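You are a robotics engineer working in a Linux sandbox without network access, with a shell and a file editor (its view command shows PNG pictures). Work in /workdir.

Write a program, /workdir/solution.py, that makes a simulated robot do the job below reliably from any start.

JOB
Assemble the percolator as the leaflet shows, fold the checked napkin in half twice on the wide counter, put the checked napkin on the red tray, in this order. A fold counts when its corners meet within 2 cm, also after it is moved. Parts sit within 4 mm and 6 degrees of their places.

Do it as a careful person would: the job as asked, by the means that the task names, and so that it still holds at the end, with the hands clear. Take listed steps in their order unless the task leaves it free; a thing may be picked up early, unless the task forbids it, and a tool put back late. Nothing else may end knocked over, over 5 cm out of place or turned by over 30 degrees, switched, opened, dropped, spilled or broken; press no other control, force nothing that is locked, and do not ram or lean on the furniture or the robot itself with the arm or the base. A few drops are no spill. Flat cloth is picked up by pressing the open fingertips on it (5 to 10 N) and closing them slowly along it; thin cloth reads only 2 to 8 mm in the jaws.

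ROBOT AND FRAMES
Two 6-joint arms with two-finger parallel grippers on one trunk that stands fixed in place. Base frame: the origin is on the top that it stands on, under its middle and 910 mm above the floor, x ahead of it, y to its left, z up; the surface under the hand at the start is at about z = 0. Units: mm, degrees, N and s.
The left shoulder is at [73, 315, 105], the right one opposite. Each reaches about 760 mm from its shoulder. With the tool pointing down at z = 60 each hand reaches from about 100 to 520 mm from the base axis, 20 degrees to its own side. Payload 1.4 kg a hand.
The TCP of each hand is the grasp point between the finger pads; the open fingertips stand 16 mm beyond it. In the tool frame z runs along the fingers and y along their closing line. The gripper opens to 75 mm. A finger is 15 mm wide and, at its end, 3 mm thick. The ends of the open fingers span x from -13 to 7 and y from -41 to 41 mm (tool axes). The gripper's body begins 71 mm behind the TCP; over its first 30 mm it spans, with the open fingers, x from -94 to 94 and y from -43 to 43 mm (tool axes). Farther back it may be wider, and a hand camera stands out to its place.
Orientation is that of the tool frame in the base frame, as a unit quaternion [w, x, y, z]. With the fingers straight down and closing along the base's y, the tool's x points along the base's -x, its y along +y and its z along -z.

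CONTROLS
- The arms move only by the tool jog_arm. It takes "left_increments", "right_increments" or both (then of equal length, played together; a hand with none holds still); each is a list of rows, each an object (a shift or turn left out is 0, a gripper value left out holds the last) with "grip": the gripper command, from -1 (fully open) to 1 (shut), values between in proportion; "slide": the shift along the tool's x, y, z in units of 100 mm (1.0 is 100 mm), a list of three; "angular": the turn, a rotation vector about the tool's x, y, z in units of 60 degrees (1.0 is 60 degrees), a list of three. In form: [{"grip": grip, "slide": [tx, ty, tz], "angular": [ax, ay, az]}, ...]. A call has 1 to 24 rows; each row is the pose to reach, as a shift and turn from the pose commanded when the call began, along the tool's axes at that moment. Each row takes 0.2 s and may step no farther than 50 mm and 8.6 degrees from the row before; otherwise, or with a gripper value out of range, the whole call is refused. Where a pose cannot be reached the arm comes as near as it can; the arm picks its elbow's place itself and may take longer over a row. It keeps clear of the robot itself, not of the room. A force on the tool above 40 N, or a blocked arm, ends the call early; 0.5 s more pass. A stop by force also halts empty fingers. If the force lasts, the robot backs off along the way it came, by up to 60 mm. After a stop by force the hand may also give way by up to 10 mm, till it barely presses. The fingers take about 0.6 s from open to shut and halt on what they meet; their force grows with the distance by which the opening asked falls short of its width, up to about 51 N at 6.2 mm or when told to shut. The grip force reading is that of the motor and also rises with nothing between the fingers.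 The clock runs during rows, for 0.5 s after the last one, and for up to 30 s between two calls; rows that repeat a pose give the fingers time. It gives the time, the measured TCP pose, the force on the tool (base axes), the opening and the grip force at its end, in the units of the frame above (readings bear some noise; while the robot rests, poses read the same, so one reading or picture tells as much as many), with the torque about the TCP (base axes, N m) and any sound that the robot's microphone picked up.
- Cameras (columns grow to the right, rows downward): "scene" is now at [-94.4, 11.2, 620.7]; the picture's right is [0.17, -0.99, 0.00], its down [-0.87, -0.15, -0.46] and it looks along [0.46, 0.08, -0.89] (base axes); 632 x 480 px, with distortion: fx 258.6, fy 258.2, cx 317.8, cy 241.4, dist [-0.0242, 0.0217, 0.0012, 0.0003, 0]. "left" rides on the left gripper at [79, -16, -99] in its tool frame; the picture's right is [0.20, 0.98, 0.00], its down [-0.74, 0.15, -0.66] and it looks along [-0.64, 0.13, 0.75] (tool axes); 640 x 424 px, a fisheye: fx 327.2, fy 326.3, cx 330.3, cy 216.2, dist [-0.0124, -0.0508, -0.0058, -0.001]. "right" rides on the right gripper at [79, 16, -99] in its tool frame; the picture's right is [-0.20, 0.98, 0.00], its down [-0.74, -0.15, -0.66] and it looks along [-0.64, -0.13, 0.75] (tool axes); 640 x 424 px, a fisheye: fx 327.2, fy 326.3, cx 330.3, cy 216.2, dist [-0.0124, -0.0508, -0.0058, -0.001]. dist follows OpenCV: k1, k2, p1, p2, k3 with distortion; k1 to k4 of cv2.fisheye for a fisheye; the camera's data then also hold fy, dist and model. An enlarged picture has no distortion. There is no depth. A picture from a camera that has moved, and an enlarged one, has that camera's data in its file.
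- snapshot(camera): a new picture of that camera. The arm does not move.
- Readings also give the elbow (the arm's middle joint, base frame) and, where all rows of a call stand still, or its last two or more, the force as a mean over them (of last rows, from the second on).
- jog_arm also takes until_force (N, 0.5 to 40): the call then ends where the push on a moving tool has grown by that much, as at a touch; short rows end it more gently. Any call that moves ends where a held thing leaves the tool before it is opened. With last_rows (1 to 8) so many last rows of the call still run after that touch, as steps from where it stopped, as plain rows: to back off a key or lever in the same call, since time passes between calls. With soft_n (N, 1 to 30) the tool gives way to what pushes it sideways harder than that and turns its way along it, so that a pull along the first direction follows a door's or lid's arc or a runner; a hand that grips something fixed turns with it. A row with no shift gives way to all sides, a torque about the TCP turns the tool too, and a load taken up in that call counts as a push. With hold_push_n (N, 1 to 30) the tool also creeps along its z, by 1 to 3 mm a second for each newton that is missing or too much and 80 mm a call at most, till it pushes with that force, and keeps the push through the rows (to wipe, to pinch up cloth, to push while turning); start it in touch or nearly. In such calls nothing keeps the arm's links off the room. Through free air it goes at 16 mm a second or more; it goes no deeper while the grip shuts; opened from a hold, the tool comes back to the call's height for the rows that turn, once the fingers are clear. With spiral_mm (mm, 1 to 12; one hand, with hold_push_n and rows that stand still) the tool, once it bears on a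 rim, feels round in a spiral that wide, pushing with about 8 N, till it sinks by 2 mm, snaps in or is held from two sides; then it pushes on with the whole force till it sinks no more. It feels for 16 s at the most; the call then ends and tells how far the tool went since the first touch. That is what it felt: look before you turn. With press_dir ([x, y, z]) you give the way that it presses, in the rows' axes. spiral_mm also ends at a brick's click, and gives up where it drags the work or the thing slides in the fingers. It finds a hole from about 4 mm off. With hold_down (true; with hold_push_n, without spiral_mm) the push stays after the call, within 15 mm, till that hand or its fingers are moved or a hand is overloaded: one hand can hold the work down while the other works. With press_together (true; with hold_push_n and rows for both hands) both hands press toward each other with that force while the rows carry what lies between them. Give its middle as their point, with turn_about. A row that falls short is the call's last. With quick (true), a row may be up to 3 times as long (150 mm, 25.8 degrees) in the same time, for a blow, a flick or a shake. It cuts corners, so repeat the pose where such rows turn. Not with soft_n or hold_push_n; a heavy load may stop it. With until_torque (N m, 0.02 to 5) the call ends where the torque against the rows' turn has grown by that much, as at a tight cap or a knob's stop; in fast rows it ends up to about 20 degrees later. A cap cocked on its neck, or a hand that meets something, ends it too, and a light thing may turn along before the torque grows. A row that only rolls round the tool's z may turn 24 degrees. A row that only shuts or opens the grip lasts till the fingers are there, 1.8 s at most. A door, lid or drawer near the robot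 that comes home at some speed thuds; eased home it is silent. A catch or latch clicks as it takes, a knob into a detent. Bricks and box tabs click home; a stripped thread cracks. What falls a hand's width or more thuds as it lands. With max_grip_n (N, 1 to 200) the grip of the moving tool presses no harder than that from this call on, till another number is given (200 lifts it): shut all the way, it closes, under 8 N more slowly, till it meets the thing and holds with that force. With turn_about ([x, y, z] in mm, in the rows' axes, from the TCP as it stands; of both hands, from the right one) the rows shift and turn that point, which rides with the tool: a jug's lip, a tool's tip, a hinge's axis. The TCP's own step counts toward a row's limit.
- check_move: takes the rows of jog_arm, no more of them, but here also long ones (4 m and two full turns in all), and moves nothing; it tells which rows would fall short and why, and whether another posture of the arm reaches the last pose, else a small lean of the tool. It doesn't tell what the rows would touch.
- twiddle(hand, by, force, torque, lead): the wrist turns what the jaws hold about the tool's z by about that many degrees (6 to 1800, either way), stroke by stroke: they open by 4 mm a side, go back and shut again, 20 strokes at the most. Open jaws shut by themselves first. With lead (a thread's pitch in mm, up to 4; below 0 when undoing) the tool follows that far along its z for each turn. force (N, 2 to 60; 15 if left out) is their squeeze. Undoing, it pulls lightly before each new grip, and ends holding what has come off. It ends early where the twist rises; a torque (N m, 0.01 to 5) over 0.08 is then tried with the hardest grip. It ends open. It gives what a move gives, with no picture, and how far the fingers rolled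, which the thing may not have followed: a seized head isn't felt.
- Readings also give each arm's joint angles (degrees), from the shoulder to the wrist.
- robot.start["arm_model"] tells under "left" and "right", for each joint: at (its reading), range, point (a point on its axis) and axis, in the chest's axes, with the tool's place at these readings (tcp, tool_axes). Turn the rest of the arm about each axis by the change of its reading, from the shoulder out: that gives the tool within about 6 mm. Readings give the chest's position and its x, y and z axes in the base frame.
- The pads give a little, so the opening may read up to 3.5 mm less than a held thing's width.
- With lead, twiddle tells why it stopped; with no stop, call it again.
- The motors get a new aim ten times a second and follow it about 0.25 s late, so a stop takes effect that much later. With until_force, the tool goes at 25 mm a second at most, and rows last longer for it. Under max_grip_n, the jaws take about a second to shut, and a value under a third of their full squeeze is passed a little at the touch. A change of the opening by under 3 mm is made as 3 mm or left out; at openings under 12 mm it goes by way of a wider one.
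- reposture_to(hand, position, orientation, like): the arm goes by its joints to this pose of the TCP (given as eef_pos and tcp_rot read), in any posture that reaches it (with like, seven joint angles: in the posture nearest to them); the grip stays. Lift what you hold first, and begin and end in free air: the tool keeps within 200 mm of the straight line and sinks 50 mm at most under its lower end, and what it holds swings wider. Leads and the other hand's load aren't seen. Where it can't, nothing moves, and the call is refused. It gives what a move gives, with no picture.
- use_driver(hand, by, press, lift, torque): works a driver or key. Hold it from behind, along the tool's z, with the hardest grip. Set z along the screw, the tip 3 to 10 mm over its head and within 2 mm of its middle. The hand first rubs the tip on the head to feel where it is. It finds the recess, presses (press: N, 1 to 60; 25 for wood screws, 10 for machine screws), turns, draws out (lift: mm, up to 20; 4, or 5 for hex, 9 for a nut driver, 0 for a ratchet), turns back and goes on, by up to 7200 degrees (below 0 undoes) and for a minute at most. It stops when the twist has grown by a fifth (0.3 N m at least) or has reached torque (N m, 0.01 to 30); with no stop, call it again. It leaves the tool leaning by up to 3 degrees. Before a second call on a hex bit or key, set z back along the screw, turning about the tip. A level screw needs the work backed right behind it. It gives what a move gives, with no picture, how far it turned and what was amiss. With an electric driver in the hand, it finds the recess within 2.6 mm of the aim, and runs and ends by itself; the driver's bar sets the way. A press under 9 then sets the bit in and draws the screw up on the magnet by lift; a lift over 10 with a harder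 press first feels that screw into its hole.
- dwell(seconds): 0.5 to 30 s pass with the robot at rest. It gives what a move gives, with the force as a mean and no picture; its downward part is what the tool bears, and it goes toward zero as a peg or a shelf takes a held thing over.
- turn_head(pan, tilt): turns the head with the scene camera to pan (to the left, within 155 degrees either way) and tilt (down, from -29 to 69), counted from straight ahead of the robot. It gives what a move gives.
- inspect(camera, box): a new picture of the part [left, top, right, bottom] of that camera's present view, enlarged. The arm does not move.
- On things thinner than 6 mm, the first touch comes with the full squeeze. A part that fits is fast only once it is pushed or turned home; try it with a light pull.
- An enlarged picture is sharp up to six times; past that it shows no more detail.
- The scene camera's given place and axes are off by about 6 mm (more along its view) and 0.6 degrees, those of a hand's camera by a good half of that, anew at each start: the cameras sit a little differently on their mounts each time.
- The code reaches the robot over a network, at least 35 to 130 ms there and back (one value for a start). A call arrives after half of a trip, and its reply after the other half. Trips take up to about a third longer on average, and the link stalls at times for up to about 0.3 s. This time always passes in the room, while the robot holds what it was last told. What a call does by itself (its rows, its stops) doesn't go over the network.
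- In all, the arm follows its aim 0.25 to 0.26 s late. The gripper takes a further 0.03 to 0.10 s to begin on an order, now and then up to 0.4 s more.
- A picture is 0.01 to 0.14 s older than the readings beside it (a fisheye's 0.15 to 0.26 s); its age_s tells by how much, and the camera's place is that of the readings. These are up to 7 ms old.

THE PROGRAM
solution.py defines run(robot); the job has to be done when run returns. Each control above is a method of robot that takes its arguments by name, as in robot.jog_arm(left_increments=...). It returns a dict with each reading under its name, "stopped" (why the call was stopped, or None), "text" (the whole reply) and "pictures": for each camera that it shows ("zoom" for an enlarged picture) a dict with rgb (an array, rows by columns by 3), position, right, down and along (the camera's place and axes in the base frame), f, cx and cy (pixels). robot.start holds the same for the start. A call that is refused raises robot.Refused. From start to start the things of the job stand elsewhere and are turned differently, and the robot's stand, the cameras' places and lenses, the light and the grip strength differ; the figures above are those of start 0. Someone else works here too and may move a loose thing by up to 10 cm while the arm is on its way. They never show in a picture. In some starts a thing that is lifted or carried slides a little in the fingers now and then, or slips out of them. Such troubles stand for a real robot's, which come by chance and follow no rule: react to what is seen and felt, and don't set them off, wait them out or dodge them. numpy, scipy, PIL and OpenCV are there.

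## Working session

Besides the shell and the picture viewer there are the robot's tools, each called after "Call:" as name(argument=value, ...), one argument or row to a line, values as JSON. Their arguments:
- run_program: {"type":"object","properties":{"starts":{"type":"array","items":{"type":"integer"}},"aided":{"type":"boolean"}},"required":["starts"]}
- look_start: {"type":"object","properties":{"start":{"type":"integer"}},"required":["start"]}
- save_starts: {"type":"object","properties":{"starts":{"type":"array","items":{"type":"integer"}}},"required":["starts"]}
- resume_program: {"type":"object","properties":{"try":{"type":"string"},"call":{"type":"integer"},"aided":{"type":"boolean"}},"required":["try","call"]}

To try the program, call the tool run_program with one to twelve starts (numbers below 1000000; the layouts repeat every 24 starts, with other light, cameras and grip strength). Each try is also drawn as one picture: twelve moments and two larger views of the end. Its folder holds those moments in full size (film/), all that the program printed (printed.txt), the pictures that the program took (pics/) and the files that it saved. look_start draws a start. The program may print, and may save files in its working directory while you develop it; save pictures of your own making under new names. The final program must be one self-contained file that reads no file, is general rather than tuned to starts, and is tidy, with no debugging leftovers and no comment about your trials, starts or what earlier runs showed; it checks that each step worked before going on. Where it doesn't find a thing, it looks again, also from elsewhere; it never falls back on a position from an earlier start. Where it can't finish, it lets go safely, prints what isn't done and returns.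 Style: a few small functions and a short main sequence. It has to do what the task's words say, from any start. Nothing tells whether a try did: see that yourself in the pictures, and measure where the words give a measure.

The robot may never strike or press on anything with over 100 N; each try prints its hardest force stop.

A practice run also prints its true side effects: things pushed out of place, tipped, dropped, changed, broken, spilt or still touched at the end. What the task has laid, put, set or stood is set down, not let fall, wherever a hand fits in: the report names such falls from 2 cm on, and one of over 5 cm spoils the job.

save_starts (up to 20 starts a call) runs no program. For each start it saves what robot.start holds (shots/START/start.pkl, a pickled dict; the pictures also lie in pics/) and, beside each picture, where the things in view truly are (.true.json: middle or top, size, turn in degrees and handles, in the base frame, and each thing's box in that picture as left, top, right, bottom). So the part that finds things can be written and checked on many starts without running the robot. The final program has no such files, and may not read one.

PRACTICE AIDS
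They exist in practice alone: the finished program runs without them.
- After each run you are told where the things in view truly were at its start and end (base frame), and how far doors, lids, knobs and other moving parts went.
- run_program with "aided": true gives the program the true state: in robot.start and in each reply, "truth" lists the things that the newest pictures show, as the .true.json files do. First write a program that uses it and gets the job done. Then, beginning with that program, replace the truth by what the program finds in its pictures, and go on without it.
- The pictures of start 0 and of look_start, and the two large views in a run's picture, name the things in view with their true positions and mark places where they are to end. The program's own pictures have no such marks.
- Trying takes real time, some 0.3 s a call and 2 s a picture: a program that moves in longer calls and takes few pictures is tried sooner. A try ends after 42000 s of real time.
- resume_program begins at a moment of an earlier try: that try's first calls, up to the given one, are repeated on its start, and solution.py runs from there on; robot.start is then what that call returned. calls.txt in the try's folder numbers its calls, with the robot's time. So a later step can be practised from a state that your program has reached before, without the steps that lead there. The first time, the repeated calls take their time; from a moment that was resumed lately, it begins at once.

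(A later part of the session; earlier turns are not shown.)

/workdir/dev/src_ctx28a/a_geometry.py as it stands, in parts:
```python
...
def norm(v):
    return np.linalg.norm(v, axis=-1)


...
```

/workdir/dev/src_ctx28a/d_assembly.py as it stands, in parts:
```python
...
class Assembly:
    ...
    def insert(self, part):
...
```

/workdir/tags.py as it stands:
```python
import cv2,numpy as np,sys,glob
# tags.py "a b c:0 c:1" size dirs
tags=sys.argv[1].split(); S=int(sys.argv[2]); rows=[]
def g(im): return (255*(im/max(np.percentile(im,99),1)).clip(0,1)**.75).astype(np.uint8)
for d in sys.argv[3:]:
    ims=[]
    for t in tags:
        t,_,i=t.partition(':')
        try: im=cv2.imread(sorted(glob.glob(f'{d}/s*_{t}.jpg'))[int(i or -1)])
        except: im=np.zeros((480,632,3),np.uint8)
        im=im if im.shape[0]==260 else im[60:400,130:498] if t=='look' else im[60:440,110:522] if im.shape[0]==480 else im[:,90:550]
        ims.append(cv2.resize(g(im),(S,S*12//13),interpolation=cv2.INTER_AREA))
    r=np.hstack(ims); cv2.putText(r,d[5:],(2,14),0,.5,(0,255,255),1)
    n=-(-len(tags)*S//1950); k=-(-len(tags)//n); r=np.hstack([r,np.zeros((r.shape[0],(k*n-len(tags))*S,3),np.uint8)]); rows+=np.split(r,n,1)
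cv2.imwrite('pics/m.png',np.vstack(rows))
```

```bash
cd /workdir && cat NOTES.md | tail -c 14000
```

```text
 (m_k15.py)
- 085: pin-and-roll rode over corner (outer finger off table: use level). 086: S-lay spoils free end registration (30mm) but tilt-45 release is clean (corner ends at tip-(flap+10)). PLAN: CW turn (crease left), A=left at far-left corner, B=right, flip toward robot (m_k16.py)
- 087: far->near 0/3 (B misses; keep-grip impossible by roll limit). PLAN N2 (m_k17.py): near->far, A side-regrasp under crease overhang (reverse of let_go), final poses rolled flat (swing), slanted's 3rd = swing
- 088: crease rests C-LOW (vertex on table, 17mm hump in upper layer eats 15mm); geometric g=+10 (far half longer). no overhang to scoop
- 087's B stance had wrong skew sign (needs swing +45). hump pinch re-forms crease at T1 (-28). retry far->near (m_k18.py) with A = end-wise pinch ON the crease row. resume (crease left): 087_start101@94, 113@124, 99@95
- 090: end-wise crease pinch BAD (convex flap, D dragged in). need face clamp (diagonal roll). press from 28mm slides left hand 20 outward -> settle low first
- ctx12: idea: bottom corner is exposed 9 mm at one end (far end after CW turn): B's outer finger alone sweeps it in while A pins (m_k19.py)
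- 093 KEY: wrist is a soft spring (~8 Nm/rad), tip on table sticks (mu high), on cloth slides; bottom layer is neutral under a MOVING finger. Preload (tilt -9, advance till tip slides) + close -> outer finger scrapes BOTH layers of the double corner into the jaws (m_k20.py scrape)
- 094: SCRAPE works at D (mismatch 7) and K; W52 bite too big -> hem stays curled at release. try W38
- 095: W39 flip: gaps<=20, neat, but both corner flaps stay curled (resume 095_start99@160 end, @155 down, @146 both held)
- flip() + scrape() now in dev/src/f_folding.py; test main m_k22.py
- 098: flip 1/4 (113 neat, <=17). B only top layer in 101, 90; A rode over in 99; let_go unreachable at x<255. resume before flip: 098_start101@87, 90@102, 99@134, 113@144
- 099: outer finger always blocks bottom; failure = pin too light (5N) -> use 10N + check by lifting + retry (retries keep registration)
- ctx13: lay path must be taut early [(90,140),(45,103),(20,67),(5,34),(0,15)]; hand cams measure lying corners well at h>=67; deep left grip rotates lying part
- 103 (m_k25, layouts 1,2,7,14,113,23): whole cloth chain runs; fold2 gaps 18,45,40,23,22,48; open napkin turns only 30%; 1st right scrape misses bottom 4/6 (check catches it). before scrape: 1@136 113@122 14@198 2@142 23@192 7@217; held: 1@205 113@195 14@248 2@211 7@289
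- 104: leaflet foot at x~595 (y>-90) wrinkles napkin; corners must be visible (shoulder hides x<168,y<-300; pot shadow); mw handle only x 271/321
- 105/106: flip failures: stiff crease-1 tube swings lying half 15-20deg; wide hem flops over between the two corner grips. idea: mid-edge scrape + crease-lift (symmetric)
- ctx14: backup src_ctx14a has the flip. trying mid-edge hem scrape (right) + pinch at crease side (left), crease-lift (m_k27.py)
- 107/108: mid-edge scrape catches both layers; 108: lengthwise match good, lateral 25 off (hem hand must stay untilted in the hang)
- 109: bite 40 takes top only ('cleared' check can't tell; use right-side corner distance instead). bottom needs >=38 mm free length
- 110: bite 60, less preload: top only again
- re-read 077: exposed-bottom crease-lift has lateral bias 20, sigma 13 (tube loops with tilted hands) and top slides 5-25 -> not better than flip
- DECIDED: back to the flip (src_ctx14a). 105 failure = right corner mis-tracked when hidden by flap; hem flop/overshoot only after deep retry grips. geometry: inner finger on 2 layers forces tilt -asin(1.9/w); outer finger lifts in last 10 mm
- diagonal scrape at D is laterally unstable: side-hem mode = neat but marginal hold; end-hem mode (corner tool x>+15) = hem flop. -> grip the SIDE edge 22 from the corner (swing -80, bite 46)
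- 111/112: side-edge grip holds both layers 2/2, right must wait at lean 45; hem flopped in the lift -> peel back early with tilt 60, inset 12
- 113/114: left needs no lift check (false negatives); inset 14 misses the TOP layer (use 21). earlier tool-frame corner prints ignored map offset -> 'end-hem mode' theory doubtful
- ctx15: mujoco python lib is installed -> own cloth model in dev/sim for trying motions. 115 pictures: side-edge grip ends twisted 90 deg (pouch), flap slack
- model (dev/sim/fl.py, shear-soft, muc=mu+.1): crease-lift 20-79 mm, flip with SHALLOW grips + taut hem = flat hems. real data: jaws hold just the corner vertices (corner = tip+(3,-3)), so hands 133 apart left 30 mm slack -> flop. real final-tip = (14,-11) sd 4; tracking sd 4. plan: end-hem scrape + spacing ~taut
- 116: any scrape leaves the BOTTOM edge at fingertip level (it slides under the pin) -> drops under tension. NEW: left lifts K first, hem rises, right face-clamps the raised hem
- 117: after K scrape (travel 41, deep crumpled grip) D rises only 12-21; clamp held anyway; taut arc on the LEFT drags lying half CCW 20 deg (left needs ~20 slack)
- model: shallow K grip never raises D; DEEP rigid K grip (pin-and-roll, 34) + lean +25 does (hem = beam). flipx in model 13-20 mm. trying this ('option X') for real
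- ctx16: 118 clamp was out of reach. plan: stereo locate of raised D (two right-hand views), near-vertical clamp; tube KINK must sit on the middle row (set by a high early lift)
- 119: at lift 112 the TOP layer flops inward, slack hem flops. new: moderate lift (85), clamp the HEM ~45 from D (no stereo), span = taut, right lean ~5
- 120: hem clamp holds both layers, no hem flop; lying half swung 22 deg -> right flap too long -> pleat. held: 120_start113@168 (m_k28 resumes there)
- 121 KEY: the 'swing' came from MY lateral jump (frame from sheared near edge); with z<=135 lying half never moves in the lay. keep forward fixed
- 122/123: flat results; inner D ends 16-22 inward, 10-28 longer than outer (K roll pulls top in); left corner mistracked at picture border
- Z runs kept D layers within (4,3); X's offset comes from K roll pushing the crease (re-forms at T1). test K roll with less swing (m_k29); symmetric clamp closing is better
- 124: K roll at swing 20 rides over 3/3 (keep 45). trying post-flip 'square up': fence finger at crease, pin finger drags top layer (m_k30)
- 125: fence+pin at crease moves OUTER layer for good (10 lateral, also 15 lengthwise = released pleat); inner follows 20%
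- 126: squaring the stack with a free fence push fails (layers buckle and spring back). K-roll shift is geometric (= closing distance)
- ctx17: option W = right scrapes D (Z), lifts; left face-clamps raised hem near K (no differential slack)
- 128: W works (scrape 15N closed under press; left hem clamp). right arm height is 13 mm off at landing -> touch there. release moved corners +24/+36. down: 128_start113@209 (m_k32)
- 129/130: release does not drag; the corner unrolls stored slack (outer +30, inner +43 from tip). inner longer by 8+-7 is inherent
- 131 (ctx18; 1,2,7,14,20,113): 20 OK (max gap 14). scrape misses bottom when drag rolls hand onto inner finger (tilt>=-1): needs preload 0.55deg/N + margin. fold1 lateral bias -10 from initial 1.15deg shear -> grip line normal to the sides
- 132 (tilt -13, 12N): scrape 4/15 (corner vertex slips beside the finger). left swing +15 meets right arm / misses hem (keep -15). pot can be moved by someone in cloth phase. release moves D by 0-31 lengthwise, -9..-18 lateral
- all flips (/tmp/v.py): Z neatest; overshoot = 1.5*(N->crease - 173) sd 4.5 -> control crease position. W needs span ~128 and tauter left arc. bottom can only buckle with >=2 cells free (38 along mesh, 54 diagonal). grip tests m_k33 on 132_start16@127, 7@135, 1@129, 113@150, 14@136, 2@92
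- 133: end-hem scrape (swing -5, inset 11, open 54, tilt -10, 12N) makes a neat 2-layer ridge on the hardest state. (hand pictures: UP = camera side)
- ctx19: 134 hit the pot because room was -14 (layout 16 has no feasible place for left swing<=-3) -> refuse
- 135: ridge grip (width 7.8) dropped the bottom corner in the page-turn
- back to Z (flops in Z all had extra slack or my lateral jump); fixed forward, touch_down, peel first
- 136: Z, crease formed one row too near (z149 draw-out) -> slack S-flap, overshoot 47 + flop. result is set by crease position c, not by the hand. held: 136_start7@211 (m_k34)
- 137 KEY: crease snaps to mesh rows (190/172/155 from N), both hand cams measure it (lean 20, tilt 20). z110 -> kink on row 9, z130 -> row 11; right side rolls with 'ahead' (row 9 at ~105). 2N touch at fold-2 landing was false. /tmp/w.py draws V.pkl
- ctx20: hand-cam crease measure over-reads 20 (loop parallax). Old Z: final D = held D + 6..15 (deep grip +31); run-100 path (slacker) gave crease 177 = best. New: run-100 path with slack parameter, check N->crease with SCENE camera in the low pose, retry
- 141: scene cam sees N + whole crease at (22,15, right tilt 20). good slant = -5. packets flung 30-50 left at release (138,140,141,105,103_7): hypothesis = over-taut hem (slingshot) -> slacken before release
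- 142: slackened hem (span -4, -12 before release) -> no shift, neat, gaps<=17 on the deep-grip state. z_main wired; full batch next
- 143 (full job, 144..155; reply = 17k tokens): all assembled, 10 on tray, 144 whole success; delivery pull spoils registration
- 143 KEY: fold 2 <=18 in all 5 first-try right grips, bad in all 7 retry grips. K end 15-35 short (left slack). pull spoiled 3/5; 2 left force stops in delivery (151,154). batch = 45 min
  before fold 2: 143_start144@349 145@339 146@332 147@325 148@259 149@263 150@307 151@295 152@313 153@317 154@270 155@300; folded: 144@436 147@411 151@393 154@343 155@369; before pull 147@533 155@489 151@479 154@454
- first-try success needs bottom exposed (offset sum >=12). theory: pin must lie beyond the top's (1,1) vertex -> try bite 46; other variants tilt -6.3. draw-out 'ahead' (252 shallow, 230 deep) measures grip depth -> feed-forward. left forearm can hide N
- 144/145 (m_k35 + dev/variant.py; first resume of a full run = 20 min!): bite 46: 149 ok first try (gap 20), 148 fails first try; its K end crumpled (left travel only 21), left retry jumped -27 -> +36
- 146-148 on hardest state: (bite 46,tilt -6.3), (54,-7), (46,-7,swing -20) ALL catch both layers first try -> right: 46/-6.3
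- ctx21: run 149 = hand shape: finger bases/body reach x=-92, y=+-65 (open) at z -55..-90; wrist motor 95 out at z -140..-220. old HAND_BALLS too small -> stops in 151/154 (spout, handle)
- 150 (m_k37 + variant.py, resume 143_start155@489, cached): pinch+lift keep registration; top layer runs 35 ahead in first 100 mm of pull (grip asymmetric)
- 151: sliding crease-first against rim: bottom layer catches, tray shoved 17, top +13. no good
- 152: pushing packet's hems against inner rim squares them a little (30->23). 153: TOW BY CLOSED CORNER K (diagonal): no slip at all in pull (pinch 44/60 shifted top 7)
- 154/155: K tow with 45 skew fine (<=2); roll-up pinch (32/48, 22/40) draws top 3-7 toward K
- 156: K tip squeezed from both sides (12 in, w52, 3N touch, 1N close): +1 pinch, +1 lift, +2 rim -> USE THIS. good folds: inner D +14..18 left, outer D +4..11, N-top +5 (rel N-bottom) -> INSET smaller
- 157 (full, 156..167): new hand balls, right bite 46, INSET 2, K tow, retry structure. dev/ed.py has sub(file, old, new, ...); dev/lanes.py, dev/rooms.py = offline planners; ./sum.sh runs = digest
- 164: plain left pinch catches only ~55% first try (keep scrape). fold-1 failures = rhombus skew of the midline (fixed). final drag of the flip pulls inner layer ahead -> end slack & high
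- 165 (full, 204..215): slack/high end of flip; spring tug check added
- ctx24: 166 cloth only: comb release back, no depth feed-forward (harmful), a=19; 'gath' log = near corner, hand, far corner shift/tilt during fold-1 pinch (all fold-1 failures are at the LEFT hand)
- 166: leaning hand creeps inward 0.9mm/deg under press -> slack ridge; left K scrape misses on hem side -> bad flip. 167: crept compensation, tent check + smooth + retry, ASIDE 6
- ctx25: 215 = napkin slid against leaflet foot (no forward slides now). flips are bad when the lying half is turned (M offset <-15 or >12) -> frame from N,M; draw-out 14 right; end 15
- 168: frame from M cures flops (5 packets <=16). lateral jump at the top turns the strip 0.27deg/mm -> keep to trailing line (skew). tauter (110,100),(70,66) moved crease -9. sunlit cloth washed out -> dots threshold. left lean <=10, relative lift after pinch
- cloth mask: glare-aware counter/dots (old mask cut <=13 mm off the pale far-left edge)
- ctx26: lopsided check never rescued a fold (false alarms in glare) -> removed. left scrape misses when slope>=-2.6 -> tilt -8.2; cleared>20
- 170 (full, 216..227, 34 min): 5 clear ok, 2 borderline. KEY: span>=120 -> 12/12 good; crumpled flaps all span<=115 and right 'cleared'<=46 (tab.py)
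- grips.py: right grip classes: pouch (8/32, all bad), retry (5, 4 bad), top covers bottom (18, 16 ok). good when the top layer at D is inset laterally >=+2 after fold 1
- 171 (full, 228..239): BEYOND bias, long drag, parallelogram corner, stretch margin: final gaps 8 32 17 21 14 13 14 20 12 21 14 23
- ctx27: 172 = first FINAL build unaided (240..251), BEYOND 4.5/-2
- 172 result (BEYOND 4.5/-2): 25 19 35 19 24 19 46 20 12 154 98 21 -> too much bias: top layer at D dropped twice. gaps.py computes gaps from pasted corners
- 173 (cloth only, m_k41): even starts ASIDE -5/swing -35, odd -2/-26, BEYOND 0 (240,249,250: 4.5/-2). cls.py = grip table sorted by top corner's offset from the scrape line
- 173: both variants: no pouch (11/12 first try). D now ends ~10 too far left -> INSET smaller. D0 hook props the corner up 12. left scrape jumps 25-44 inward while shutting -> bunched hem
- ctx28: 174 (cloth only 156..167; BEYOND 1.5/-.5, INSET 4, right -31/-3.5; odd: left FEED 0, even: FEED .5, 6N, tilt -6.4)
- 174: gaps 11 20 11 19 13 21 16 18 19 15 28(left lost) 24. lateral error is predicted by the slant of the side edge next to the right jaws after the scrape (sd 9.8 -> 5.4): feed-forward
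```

```bash
cd /workdir; for d in runs/174_start* runs/175_start*; do echo -n "${d:5:3}:${d:14} "; grep '^p ' $d/out.txt | tail -1 | cut -c3- | tr '\n' ' '; grep '^look' $d/out.txt | tail -1 | sed 's/.*gaps//' | cut -d'[' -f1 | tr '\n' ' '; grep 'scrape l' $d/out.txt | wc -l; done; cat lft.py
```

```text
174:156 [-5,-3,7] [-1,-3,10] [-6,-1] N [0,0]  7 9 5 6 11 10  1
174:157 [-10,-13,2] [-11,-14,9] [-10,-9] N [1,0]  5 17 7 13 11 20  1
174:158 [-5,-2,2] [-5,-3,9] [-6,-7] N [-1,0]  6 6 7 9 11 11  1
174:159 [-18,-3,4] [-3,0,1] [-4,-2] N [-1,0]  15 19 16 4 2 3  1
174:160 [-3,-5,1] [6,-8,0] [-6,-4] N [0,0]  3 6 10 7 13 10  1
174:161 [6,3,10] [7,4,9] [-8,-6] N [-1,1]  20 12 2 10 21 12  2
174:162 [-14,-2,4] [-12,-6,8] [-7,-3] N [1,0]  9 15 6 7 11 16  4
174:163 [-3,-17,6] [-5,-4,11] [-6,-6] N [0,0]  13 18 14 9 11 12  1
174:164 [-4,2,18] [0,3,11] [-4,-2] N [20,-19]  18 19 8 4 13 11  1
174:165 [-2,5,3] [1,7,10] [-5,-3] N [-1,0]  9 6 8 6 15 12  1
174:166 [-15,3,14] [-11,8,23] [-3,-4] N [0,0]  20 21 11 5 28 27  2
174:167 [2,-14,0] [12,-17,-1] [-8,-3] N [0,0]  14 14 11 9 24 21  1
175:144  6 5  5
175:145 [3,-6,11] [4,-5,9] [-10,1] N [0,0]  18 13 2 10 18 11  1
175:146 [5,0,12] [0,-3,17] [-4,-5] N [0,0]  17 13 8 6 19 17  5
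175:147 [6,3,3] [12,2,8] [-10,-6] N [0,0]  18 7 8 11 24 14  2
175:148 [7,8,4] [7,5,9] [-10,0] N [0,0]  19 11 6 10 20 12  1
175:149 [4,-1,3] [3,0,12] [-10,-6] N [0,0]  16 5 9 12 19 12  1
175:150 [-2,-1,3] [-1,0,9] [-6,-3] N [0,0]  6 4 6 7 12 9  3
175:151 [0,-2,3] [9,-6,3] [-6,-6] N [0,0]  8 4 10 8 15 11  2
175:152 [-2,5,3] [8,-2,1] [-5,-2] N [0,0]  8 6 12 5 13 8  2
175:153 [-10,-15,10] [-8,-12,12] [-4,-6] N [-1,0]  15 21 4 7 14 19  2
175:154 [-11,4,11] [-14,9,7] [-10,-7] N [0,1]  16 16 8 12 19 18  1
175:155 [-3,6,3] [-3,6,12] [-7,-7] N [17,-15]  14 7 9 10 19 14  1
import sys,re,ast,numpy as np
R=[]
for d in sys.argv[1:]:
    try: L=open(d+'/out.txt').read().split('\n')
    except: continue
    r=[l.split() for l in L if l.startswith('scrape r')]; s=[l.split() for l in L if l.startswith('scrape l')]
    i=[k for k,l in enumerate(L) if l.startswith('down')]
    if not s or not i or len(r)>1 or int(r[0][4])<45: continue
    nx=[l for l in L[i[-1]:] if l.startswith('look')][0]; m=re.search(r'gaps ([\d ]+) .*z (\d+)',nx)
    span=int(re.match(r'\d+',[l for l in L if l.startswith('span')][0].split()[-1])[0])
    R.append((span,f'{d[5:8]}:{d[14:]} n{len(s)} {" ".join(s[-1][2:5])} z{m[2]} g{max(map(int,m[1].split()))}'))
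for c,t in sorted(R): print(c,t)
```

```bash
cd /workdir && python3 tags.py "C R d:0 z" 200 runs/175_start14[5-9] runs/175_start15[0-5] && python3 -c "
import cv2; print(cv2.imread('pics/m.png').shape)"
```

```text
(2024, 800, 3)
```

View /workdir/pics/m.png

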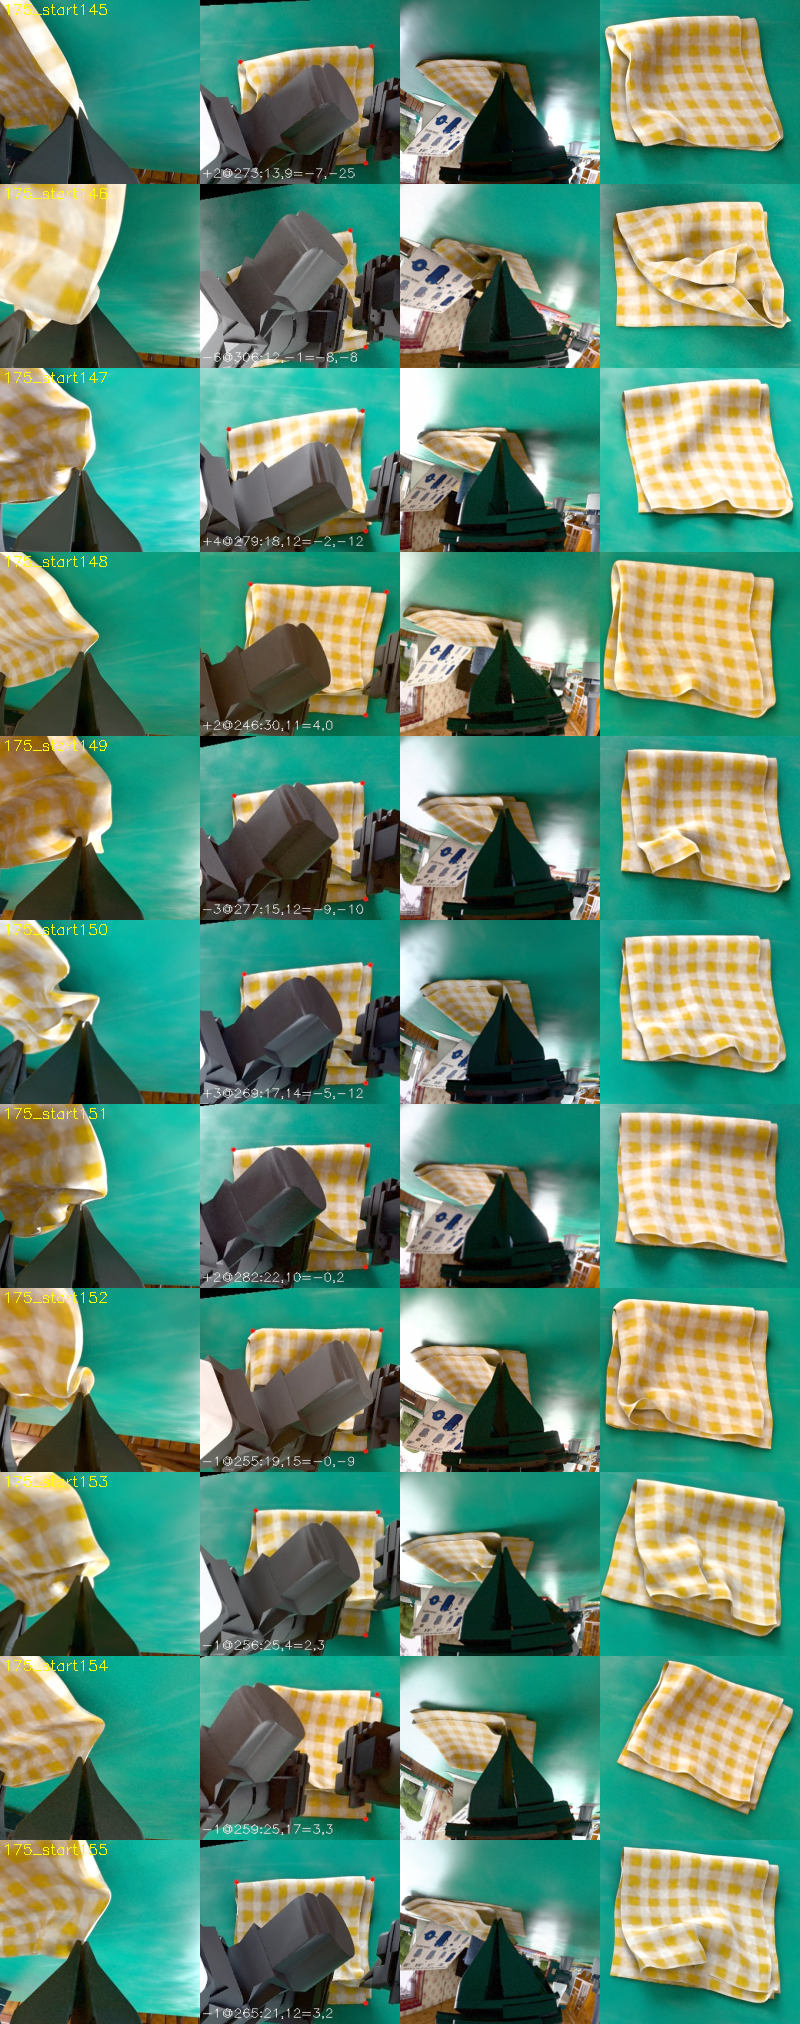

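```bash
cd /workdir && cat > /tmp/q.py <<'E'
import sys; sys.argv=['x','173,174,175']; sys.path.insert(0,'.')
import reg2, numpy as np
R=[r for r in reg2.rows if r['n'][:3]!='173']
def gaps(r,dx=0,dy=0,zs=1):
    P=np.array([r['post'][0],r['post'][1],[*r['post'][2],-2],[0,0,0]],float); P[:2,0]+=dx; P[:2,1]+=dy; P[:,2]*=zs
    return np.linalg.norm(P[:,None]-P,axis=2).max()
for zs in (1,0.4):
  for dx in (-6,-4,-2,0,2):
    g=np.array([gaps(r,dx,0,zs) for r in R]); print(zs,dx,g.mean().round(1),(g>20).sum(),(g>18).sum(),np.sort(g).round()[-8:])
E
python3 /tmp/q.py; for r in 170 171 173; do for d in runs/${r}_start*; do echo -n "$(grep -c 'scrape l' $d/out.txt) "; done; echo; done
```

```text
1 -6 18.3 9 12 [20. 21. 21. 23. 24. 24. 25. 31.]
1 -4 18.2 8 13 [21. 21. 21. 22. 22. 23. 23. 30.]
1 -2 18.2 7 15 [20. 20. 21. 21. 22. 23. 24. 29.]
1 0 18.6 8 15 [20. 20. 21. 21. 21. 24. 25. 29.]
1 2 19.2 10 14 [20. 21. 21. 23. 23. 26. 27. 28.]
0.4 -6 15.4 6 9 [19. 20. 20. 22. 22. 22. 22. 24.]
0.4 -4 14.9 7 9 [19. 20. 20. 20. 21. 21. 21. 22.]
0.4 -2 14.9 3 7 [18. 19. 19. 19. 20. 20. 22. 23.]
0.4 0 15.2 2 7 [18. 18. 18. 18. 19. 19. 24. 24.]
0.4 2 15.9 4 4 [17. 17. 17. 18. 20. 21. 26. 26.]
1 1 2 1 1 1 1 1 1 1 3 2 
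2 1 1 1 1 2 1 1 1 1 1 1 
1 1 1 1 1 1 1 2 1 1 1 1 
```

```bash
cd /workdir && cat dev/src/g_delivery.py dev/src/z_main.py
```

```text
# ---------------------------------------------------------------- the way to the tray

HALF = 90  # half the side of the twice folded napkin
TOW = 108  # from its middle to where it is towed
POSES = np.stack(np.meshgrid(np.arange(100, 500, 10), np.arange(-300, 300, 10), np.arange(-30, 140, 6), indexing='ij'), -1)
STEPS = lattice(*[(-1, 0, 1)] * 3).astype(int)


def tightness(room):
    return 1 + (np.maximum(25 - room, 0) / 8) ** 2


def towed(poses, goal, share):
    """Where the napkin gets to from these poses (x, y, heading) on that share of a straight tow by its closed corner."""
    diagonal = np.exp(1j * np.radians(poses[..., 2] + 45))
    grip = poses[..., 0] + 1j * poses[..., 1] + TOW * diagonal
    way = np.exp(1j * np.angle(complex(*goal[:2]) - grip))
    length = share * (np.abs(complex(*goal[:2]) - grip) + TOW)
    skew = np.angle(diagonal / way)
    turn = 2 * np.arctan(np.tan(skew / 2) * np.exp(-length / 145)) - skew
    middle = grip + way * length - TOW * diagonal * np.exp(1j * turn)
    return np.stack([middle.real, middle.imag, poses[..., 2] + np.degrees(turn)], -1)


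def tow_cost(poses, tray, posts, base):
    """How bad it is to tow the napkin from these poses on to the tray."""
    path = np.array([towed(poses, tray[:3, 3], share) for share in np.linspace(0, 1, 10)])
    change, cramped = path[-1] - poses, 0
    for angle in np.radians([poses[..., 2] + 30, poses[..., 2] + 60]):
        finger = poses * FLAT + 115 * np.stack([np.cos(angle), np.sin(angle), 0 * angle], -1)
        cramped += np.maximum(185 - norm(finger - base), 0) + np.maximum(22 - off_tray(tray, finger), 0)
    effort = np.mean(tightness(oblong_room(path, (HALF, HALF), posts) + 10), 0)
    return effort * norm(change * FLAT) / 5 + (change[..., 2] / 8) ** 2 + (change[..., 2] / 18) ** 4 + 5 * cramped


def plan_lane(pose, tray, posts, base):
    """The poses (x, y, heading) through which the napkin slides to where it is best towed on to the tray."""
    square = lattice(*[np.linspace(-TRAY_HALF, TRAY_HALF, 9)] * 2, [0])
    rim = [(p, -10, 0) for p in apply(tray, square[np.abs(square).max(1) == TRAY_HALF])]
    costs, stop = tightness(oblong_room(POSES, (HALF, HALF), posts + rim)), tow_cost(POSES, tray, posts, base)
    to_go, lengths = stop, 0.5 * norm(STEPS)
    for _ in range(90):
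        to_go = np.minimum(stop, costs + grey_erosion(to_go, structure=-lengths.reshape(3, 3, 3), mode='nearest'))
    index, path = np.unravel_index(norm(POSES - pose).argmin(), stop.shape), [pose]
    while to_go[index] < stop[index] - 4 * (len(path) == 1):
        options = np.clip(index + STEPS, 0, np.array(stop.shape) - 1)
        index = tuple(options[np.argmin(to_go[tuple(options.T)] + lengths)])
        path.append(POSES[index])
    return uniform_filter1d(np.array(path + path[-1:] * 2, float), 5, axis=0, mode='nearest') if path[1:] else []


class Delivery:
    """Takes the folded napkin to the tray. It stays lying all the way, as its layers would slip if it hung."""

    def __init__(self, napkin):
        self.rig, self.napkin = napkin.rig, napkin
        self.heading, self.tray = 0, None  # the way that the second crease faces

    def follow(self, path):
        """Find the napkin after a move through these poses, and which of its sides is the second crease."""
        poses = np.array([self.pose, *path])[::-1]
        self.napkin.look(poses[0] * FLAT)
        distances = norm(poses * FLAT - self.napkin.middle)
        expected = poses[np.argmax(distances < distances.min() + 30), 2]
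        self.heading = expected + (heading(self.napkin.forward) - expected + 45) % 90 - 45

    @property
    def pose(self):
        return at_height(self.napkin.middle, self.heading)

    @property
    def tip(self):
        """The place of the closed corner, which stands about 10 mm high."""
        shown, eye = outermost(self.napkin.rim, towards(self.heading + 45)), self.rig.lens.eye
        return shown + (eye - shown) * FLAT * 10 / eye[2]

    def motions(self, poses):
        """The motions that take the napkin from where it lies to these poses (x, y, heading)."""
        return [motion(self.napkin.middle, change * FLAT, change[2]) for change in poses - self.pose]

    def stage(self):
        """Slide the napkin round the pot, till it lies before the tray."""
        rig, napkin = self.rig, self.napkin
        posts = napkin.barriers
        for _ in range(10):
            pose = self.pose
            path = plan_lane(pose, self.tray, posts, rig.left.base)
            if len(path) < 5:
                return
            arm = rig.right if pose[1] < -120 else rig.left
            reach = np.maximum(norm((path - pose) * FLAT) / 170, (path[:, 1] + 170) / 100 * (arm is rig.right))
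            path = path[np.maximum.accumulate(reach) < 1]
            say('lane', pose.round(), path[-1].round(), oblong_room(path, (HALF, HALF), posts).min())  # dbg
            napkin.slide(arm, napkin.middle, self.motions(path))
            self.follow(path)
        raise Trouble('the napkin does not get to the tray')

    def tow(self):
        """Squeeze the tip of the closed corner, where all layers hang together, and draw the napkin over the tray's rim."""
        rig, napkin, arm, way = self.rig, self.napkin, self.rig.left, towards(self.heading + 45)
        tip = at_height(self.tip, TRAY_FLOOR * (off_tray(self.tray, self.tip) < 0))
        path = [towed(self.pose, self.tray[:3, 3], share) for share in np.linspace(0.1, 1, 10)]
        motions = self.motions(path)
        keep(rig)  # dbg
        napkin.approach(arm, tip - way * 13, heading(way) + np.array([0, 180]), [shift(M, UP * 30) for M in motions[::3]], 54, 3)
        close(arm, 'g')  # dbg
        with suppress(Trouble):
            rows = [jog_row(np.eye(4), width) for width in range(52, 12, -4)]
            rig.jog({arm: rows}, hold_push_n=1, press_dir=downward(arm))
        rig.jaws(arm, 0, 0, 0)
        say('squeezed', arm.width); close(arm, 'g')  # dbg
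        if arm.width < 1:
            raise Trouble('the fingers catch no cloth')
        held = arm.pose
        rig.go({arm: shift(held, UP * 40)}, step=10)
        rig.go({arm: [arm.raised(M @ held, 32) for M in motions]}, step=8)
        rig.go({arm: arm.raised(motions[-1] @ held, TRAY_FLOOR + 8)}, step=8)
        close(arm, 'g')  # dbg
        rig.jaws(arm, 20, 40, 54)
        rig.rise(arm, 200)
        self.follow(path)

    def tidy(self):
        """Slide the napkin clear of the tray's rim."""
        napkin = self.napkin
        for _ in range(3):
            say('tidy', off_tray(self.tray, napkin.rim).max())  # dbg
            if off_tray(self.tray, napkin.rim).max() < -9:
                return
            goal = at_height(self.tray[:3, 3], self.heading + (heading(self.tray[:3, 0]) - self.heading + 45) % 90 - 45)
            path = np.linspace(self.pose, goal, 6)[1:]
            napkin.slide(self.rig.left, at_height(napkin.middle, TRAY_FLOOR), self.motions(path))
            self.follow(path)

    def run(self):
        napkin = self.napkin
        napkin.survey(napkin.middle)
        self.follow([])
        pic(napkin, 'z'); keep(self.rig)  # dbg
        self.tray = find_tray(self.rig.scene((110, 620), (90, 640), (0, 20)))
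        if off_tray(self.tray, self.tip) > -35 and off_tray(self.tray, napkin.middle) > 0:
            self.stage()
        if off_tray(self.tray, napkin.middle) > -60:
            self.tow()
        self.tidy()
        pic(napkin, 'y')  # dbg
        if napkin.folds < 2 or off_tray(self.tray, napkin.rim).max() > 0:
            raise Trouble('the napkin does not lie folded on the tray')


# ---------------------------------------------------------------- the job

def run(robot):
    rig = Rig(robot)
    rig = resume(robot) if robot.start['t'] > 1 else Rig(Log(robot))  # dbg
    assembly, napkin = Assembly(rig), Napkin(rig)
    folding, delivery = Folding(napkin), Delivery(napkin)
    steps = [('assemble the percolator', assembly.run),
             ('fold the napkin', lambda: attempt(folding.fold, 1, tries=4)),
             ('fold it again', lambda: attempt(folding.fold, 2, tries=4)),
             ('put it on the tray', lambda: attempt(delivery.run, tries=5))]
    steps = steps[robot.start['t'] > 1:]  # dbg
    try:
        while steps:
            steps[0][1]()
            steps.pop(0)
    except Trouble as trouble:
        QUIET[0] = 0; say('FAILED', trouble, *LOG)  # dbg
        print(f'Stopping, as {trouble}. Not done: {", ".join(name for name, _ in steps)}.')
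        for way_out in (assembly.put_back, rig.withdraw, rig.park):
            with suppress(Trouble):
                way_out()
```

```bash
cd /workdir && cat > /tmp/z.py <<'E'
import cv2,glob,sys,numpy as np
ims=[]
for d in sys.argv[1:]:
    f=d+'/s999_z.jpg'; im=cv2.imread(f)
    if im is None: continue
    b,g,r=[im[...,k].astype(int) for k in range(3)]
    m=(r>g*0.9)&(r>110); m=cv2.morphologyEx(m.astype(np.uint8),cv2.MORPH_OPEN,np.ones((5,5)))
    n,lab,st,_=cv2.connectedComponentsWithStats(m); k=lab[240,316]; ys,xs=np.nonzero(lab==k); i=np.argmax(xs+ys); x,y=xs[i],ys[i]
    im=cv2.copyMakeBorder(im,60,60,60,60,0); c=cv2.resize(im[y-50:y+85,x-60:x+90],(300,270),interpolation=cv2.INTER_CUBIC)
    t=[l for l in open(d+'/out.txt') if l.startswith('p ')][-1].split()
    cv2.putText(c,d[-3:]+' '+t[1]+t[2],(2,16),0,.5,(0,0,255),1); ims.append(c)
while len(ims)%4: ims.append(ims[0]*0)
cv2.imwrite('pics/m.png',np.vstack([np.hstack(ims[i:i+4]) for i in range(0,len(ims),4)]))
E
python3 /tmp/z.py runs/175_start* runs/174_start16[1346] runs/174_start157
```

```text
[ WARN:0@0.007] global loadsave.cpp:275 findDecoder imread_('runs/175_start144/s999_z.jpg'): can't open/read file: check file path/integrity
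```

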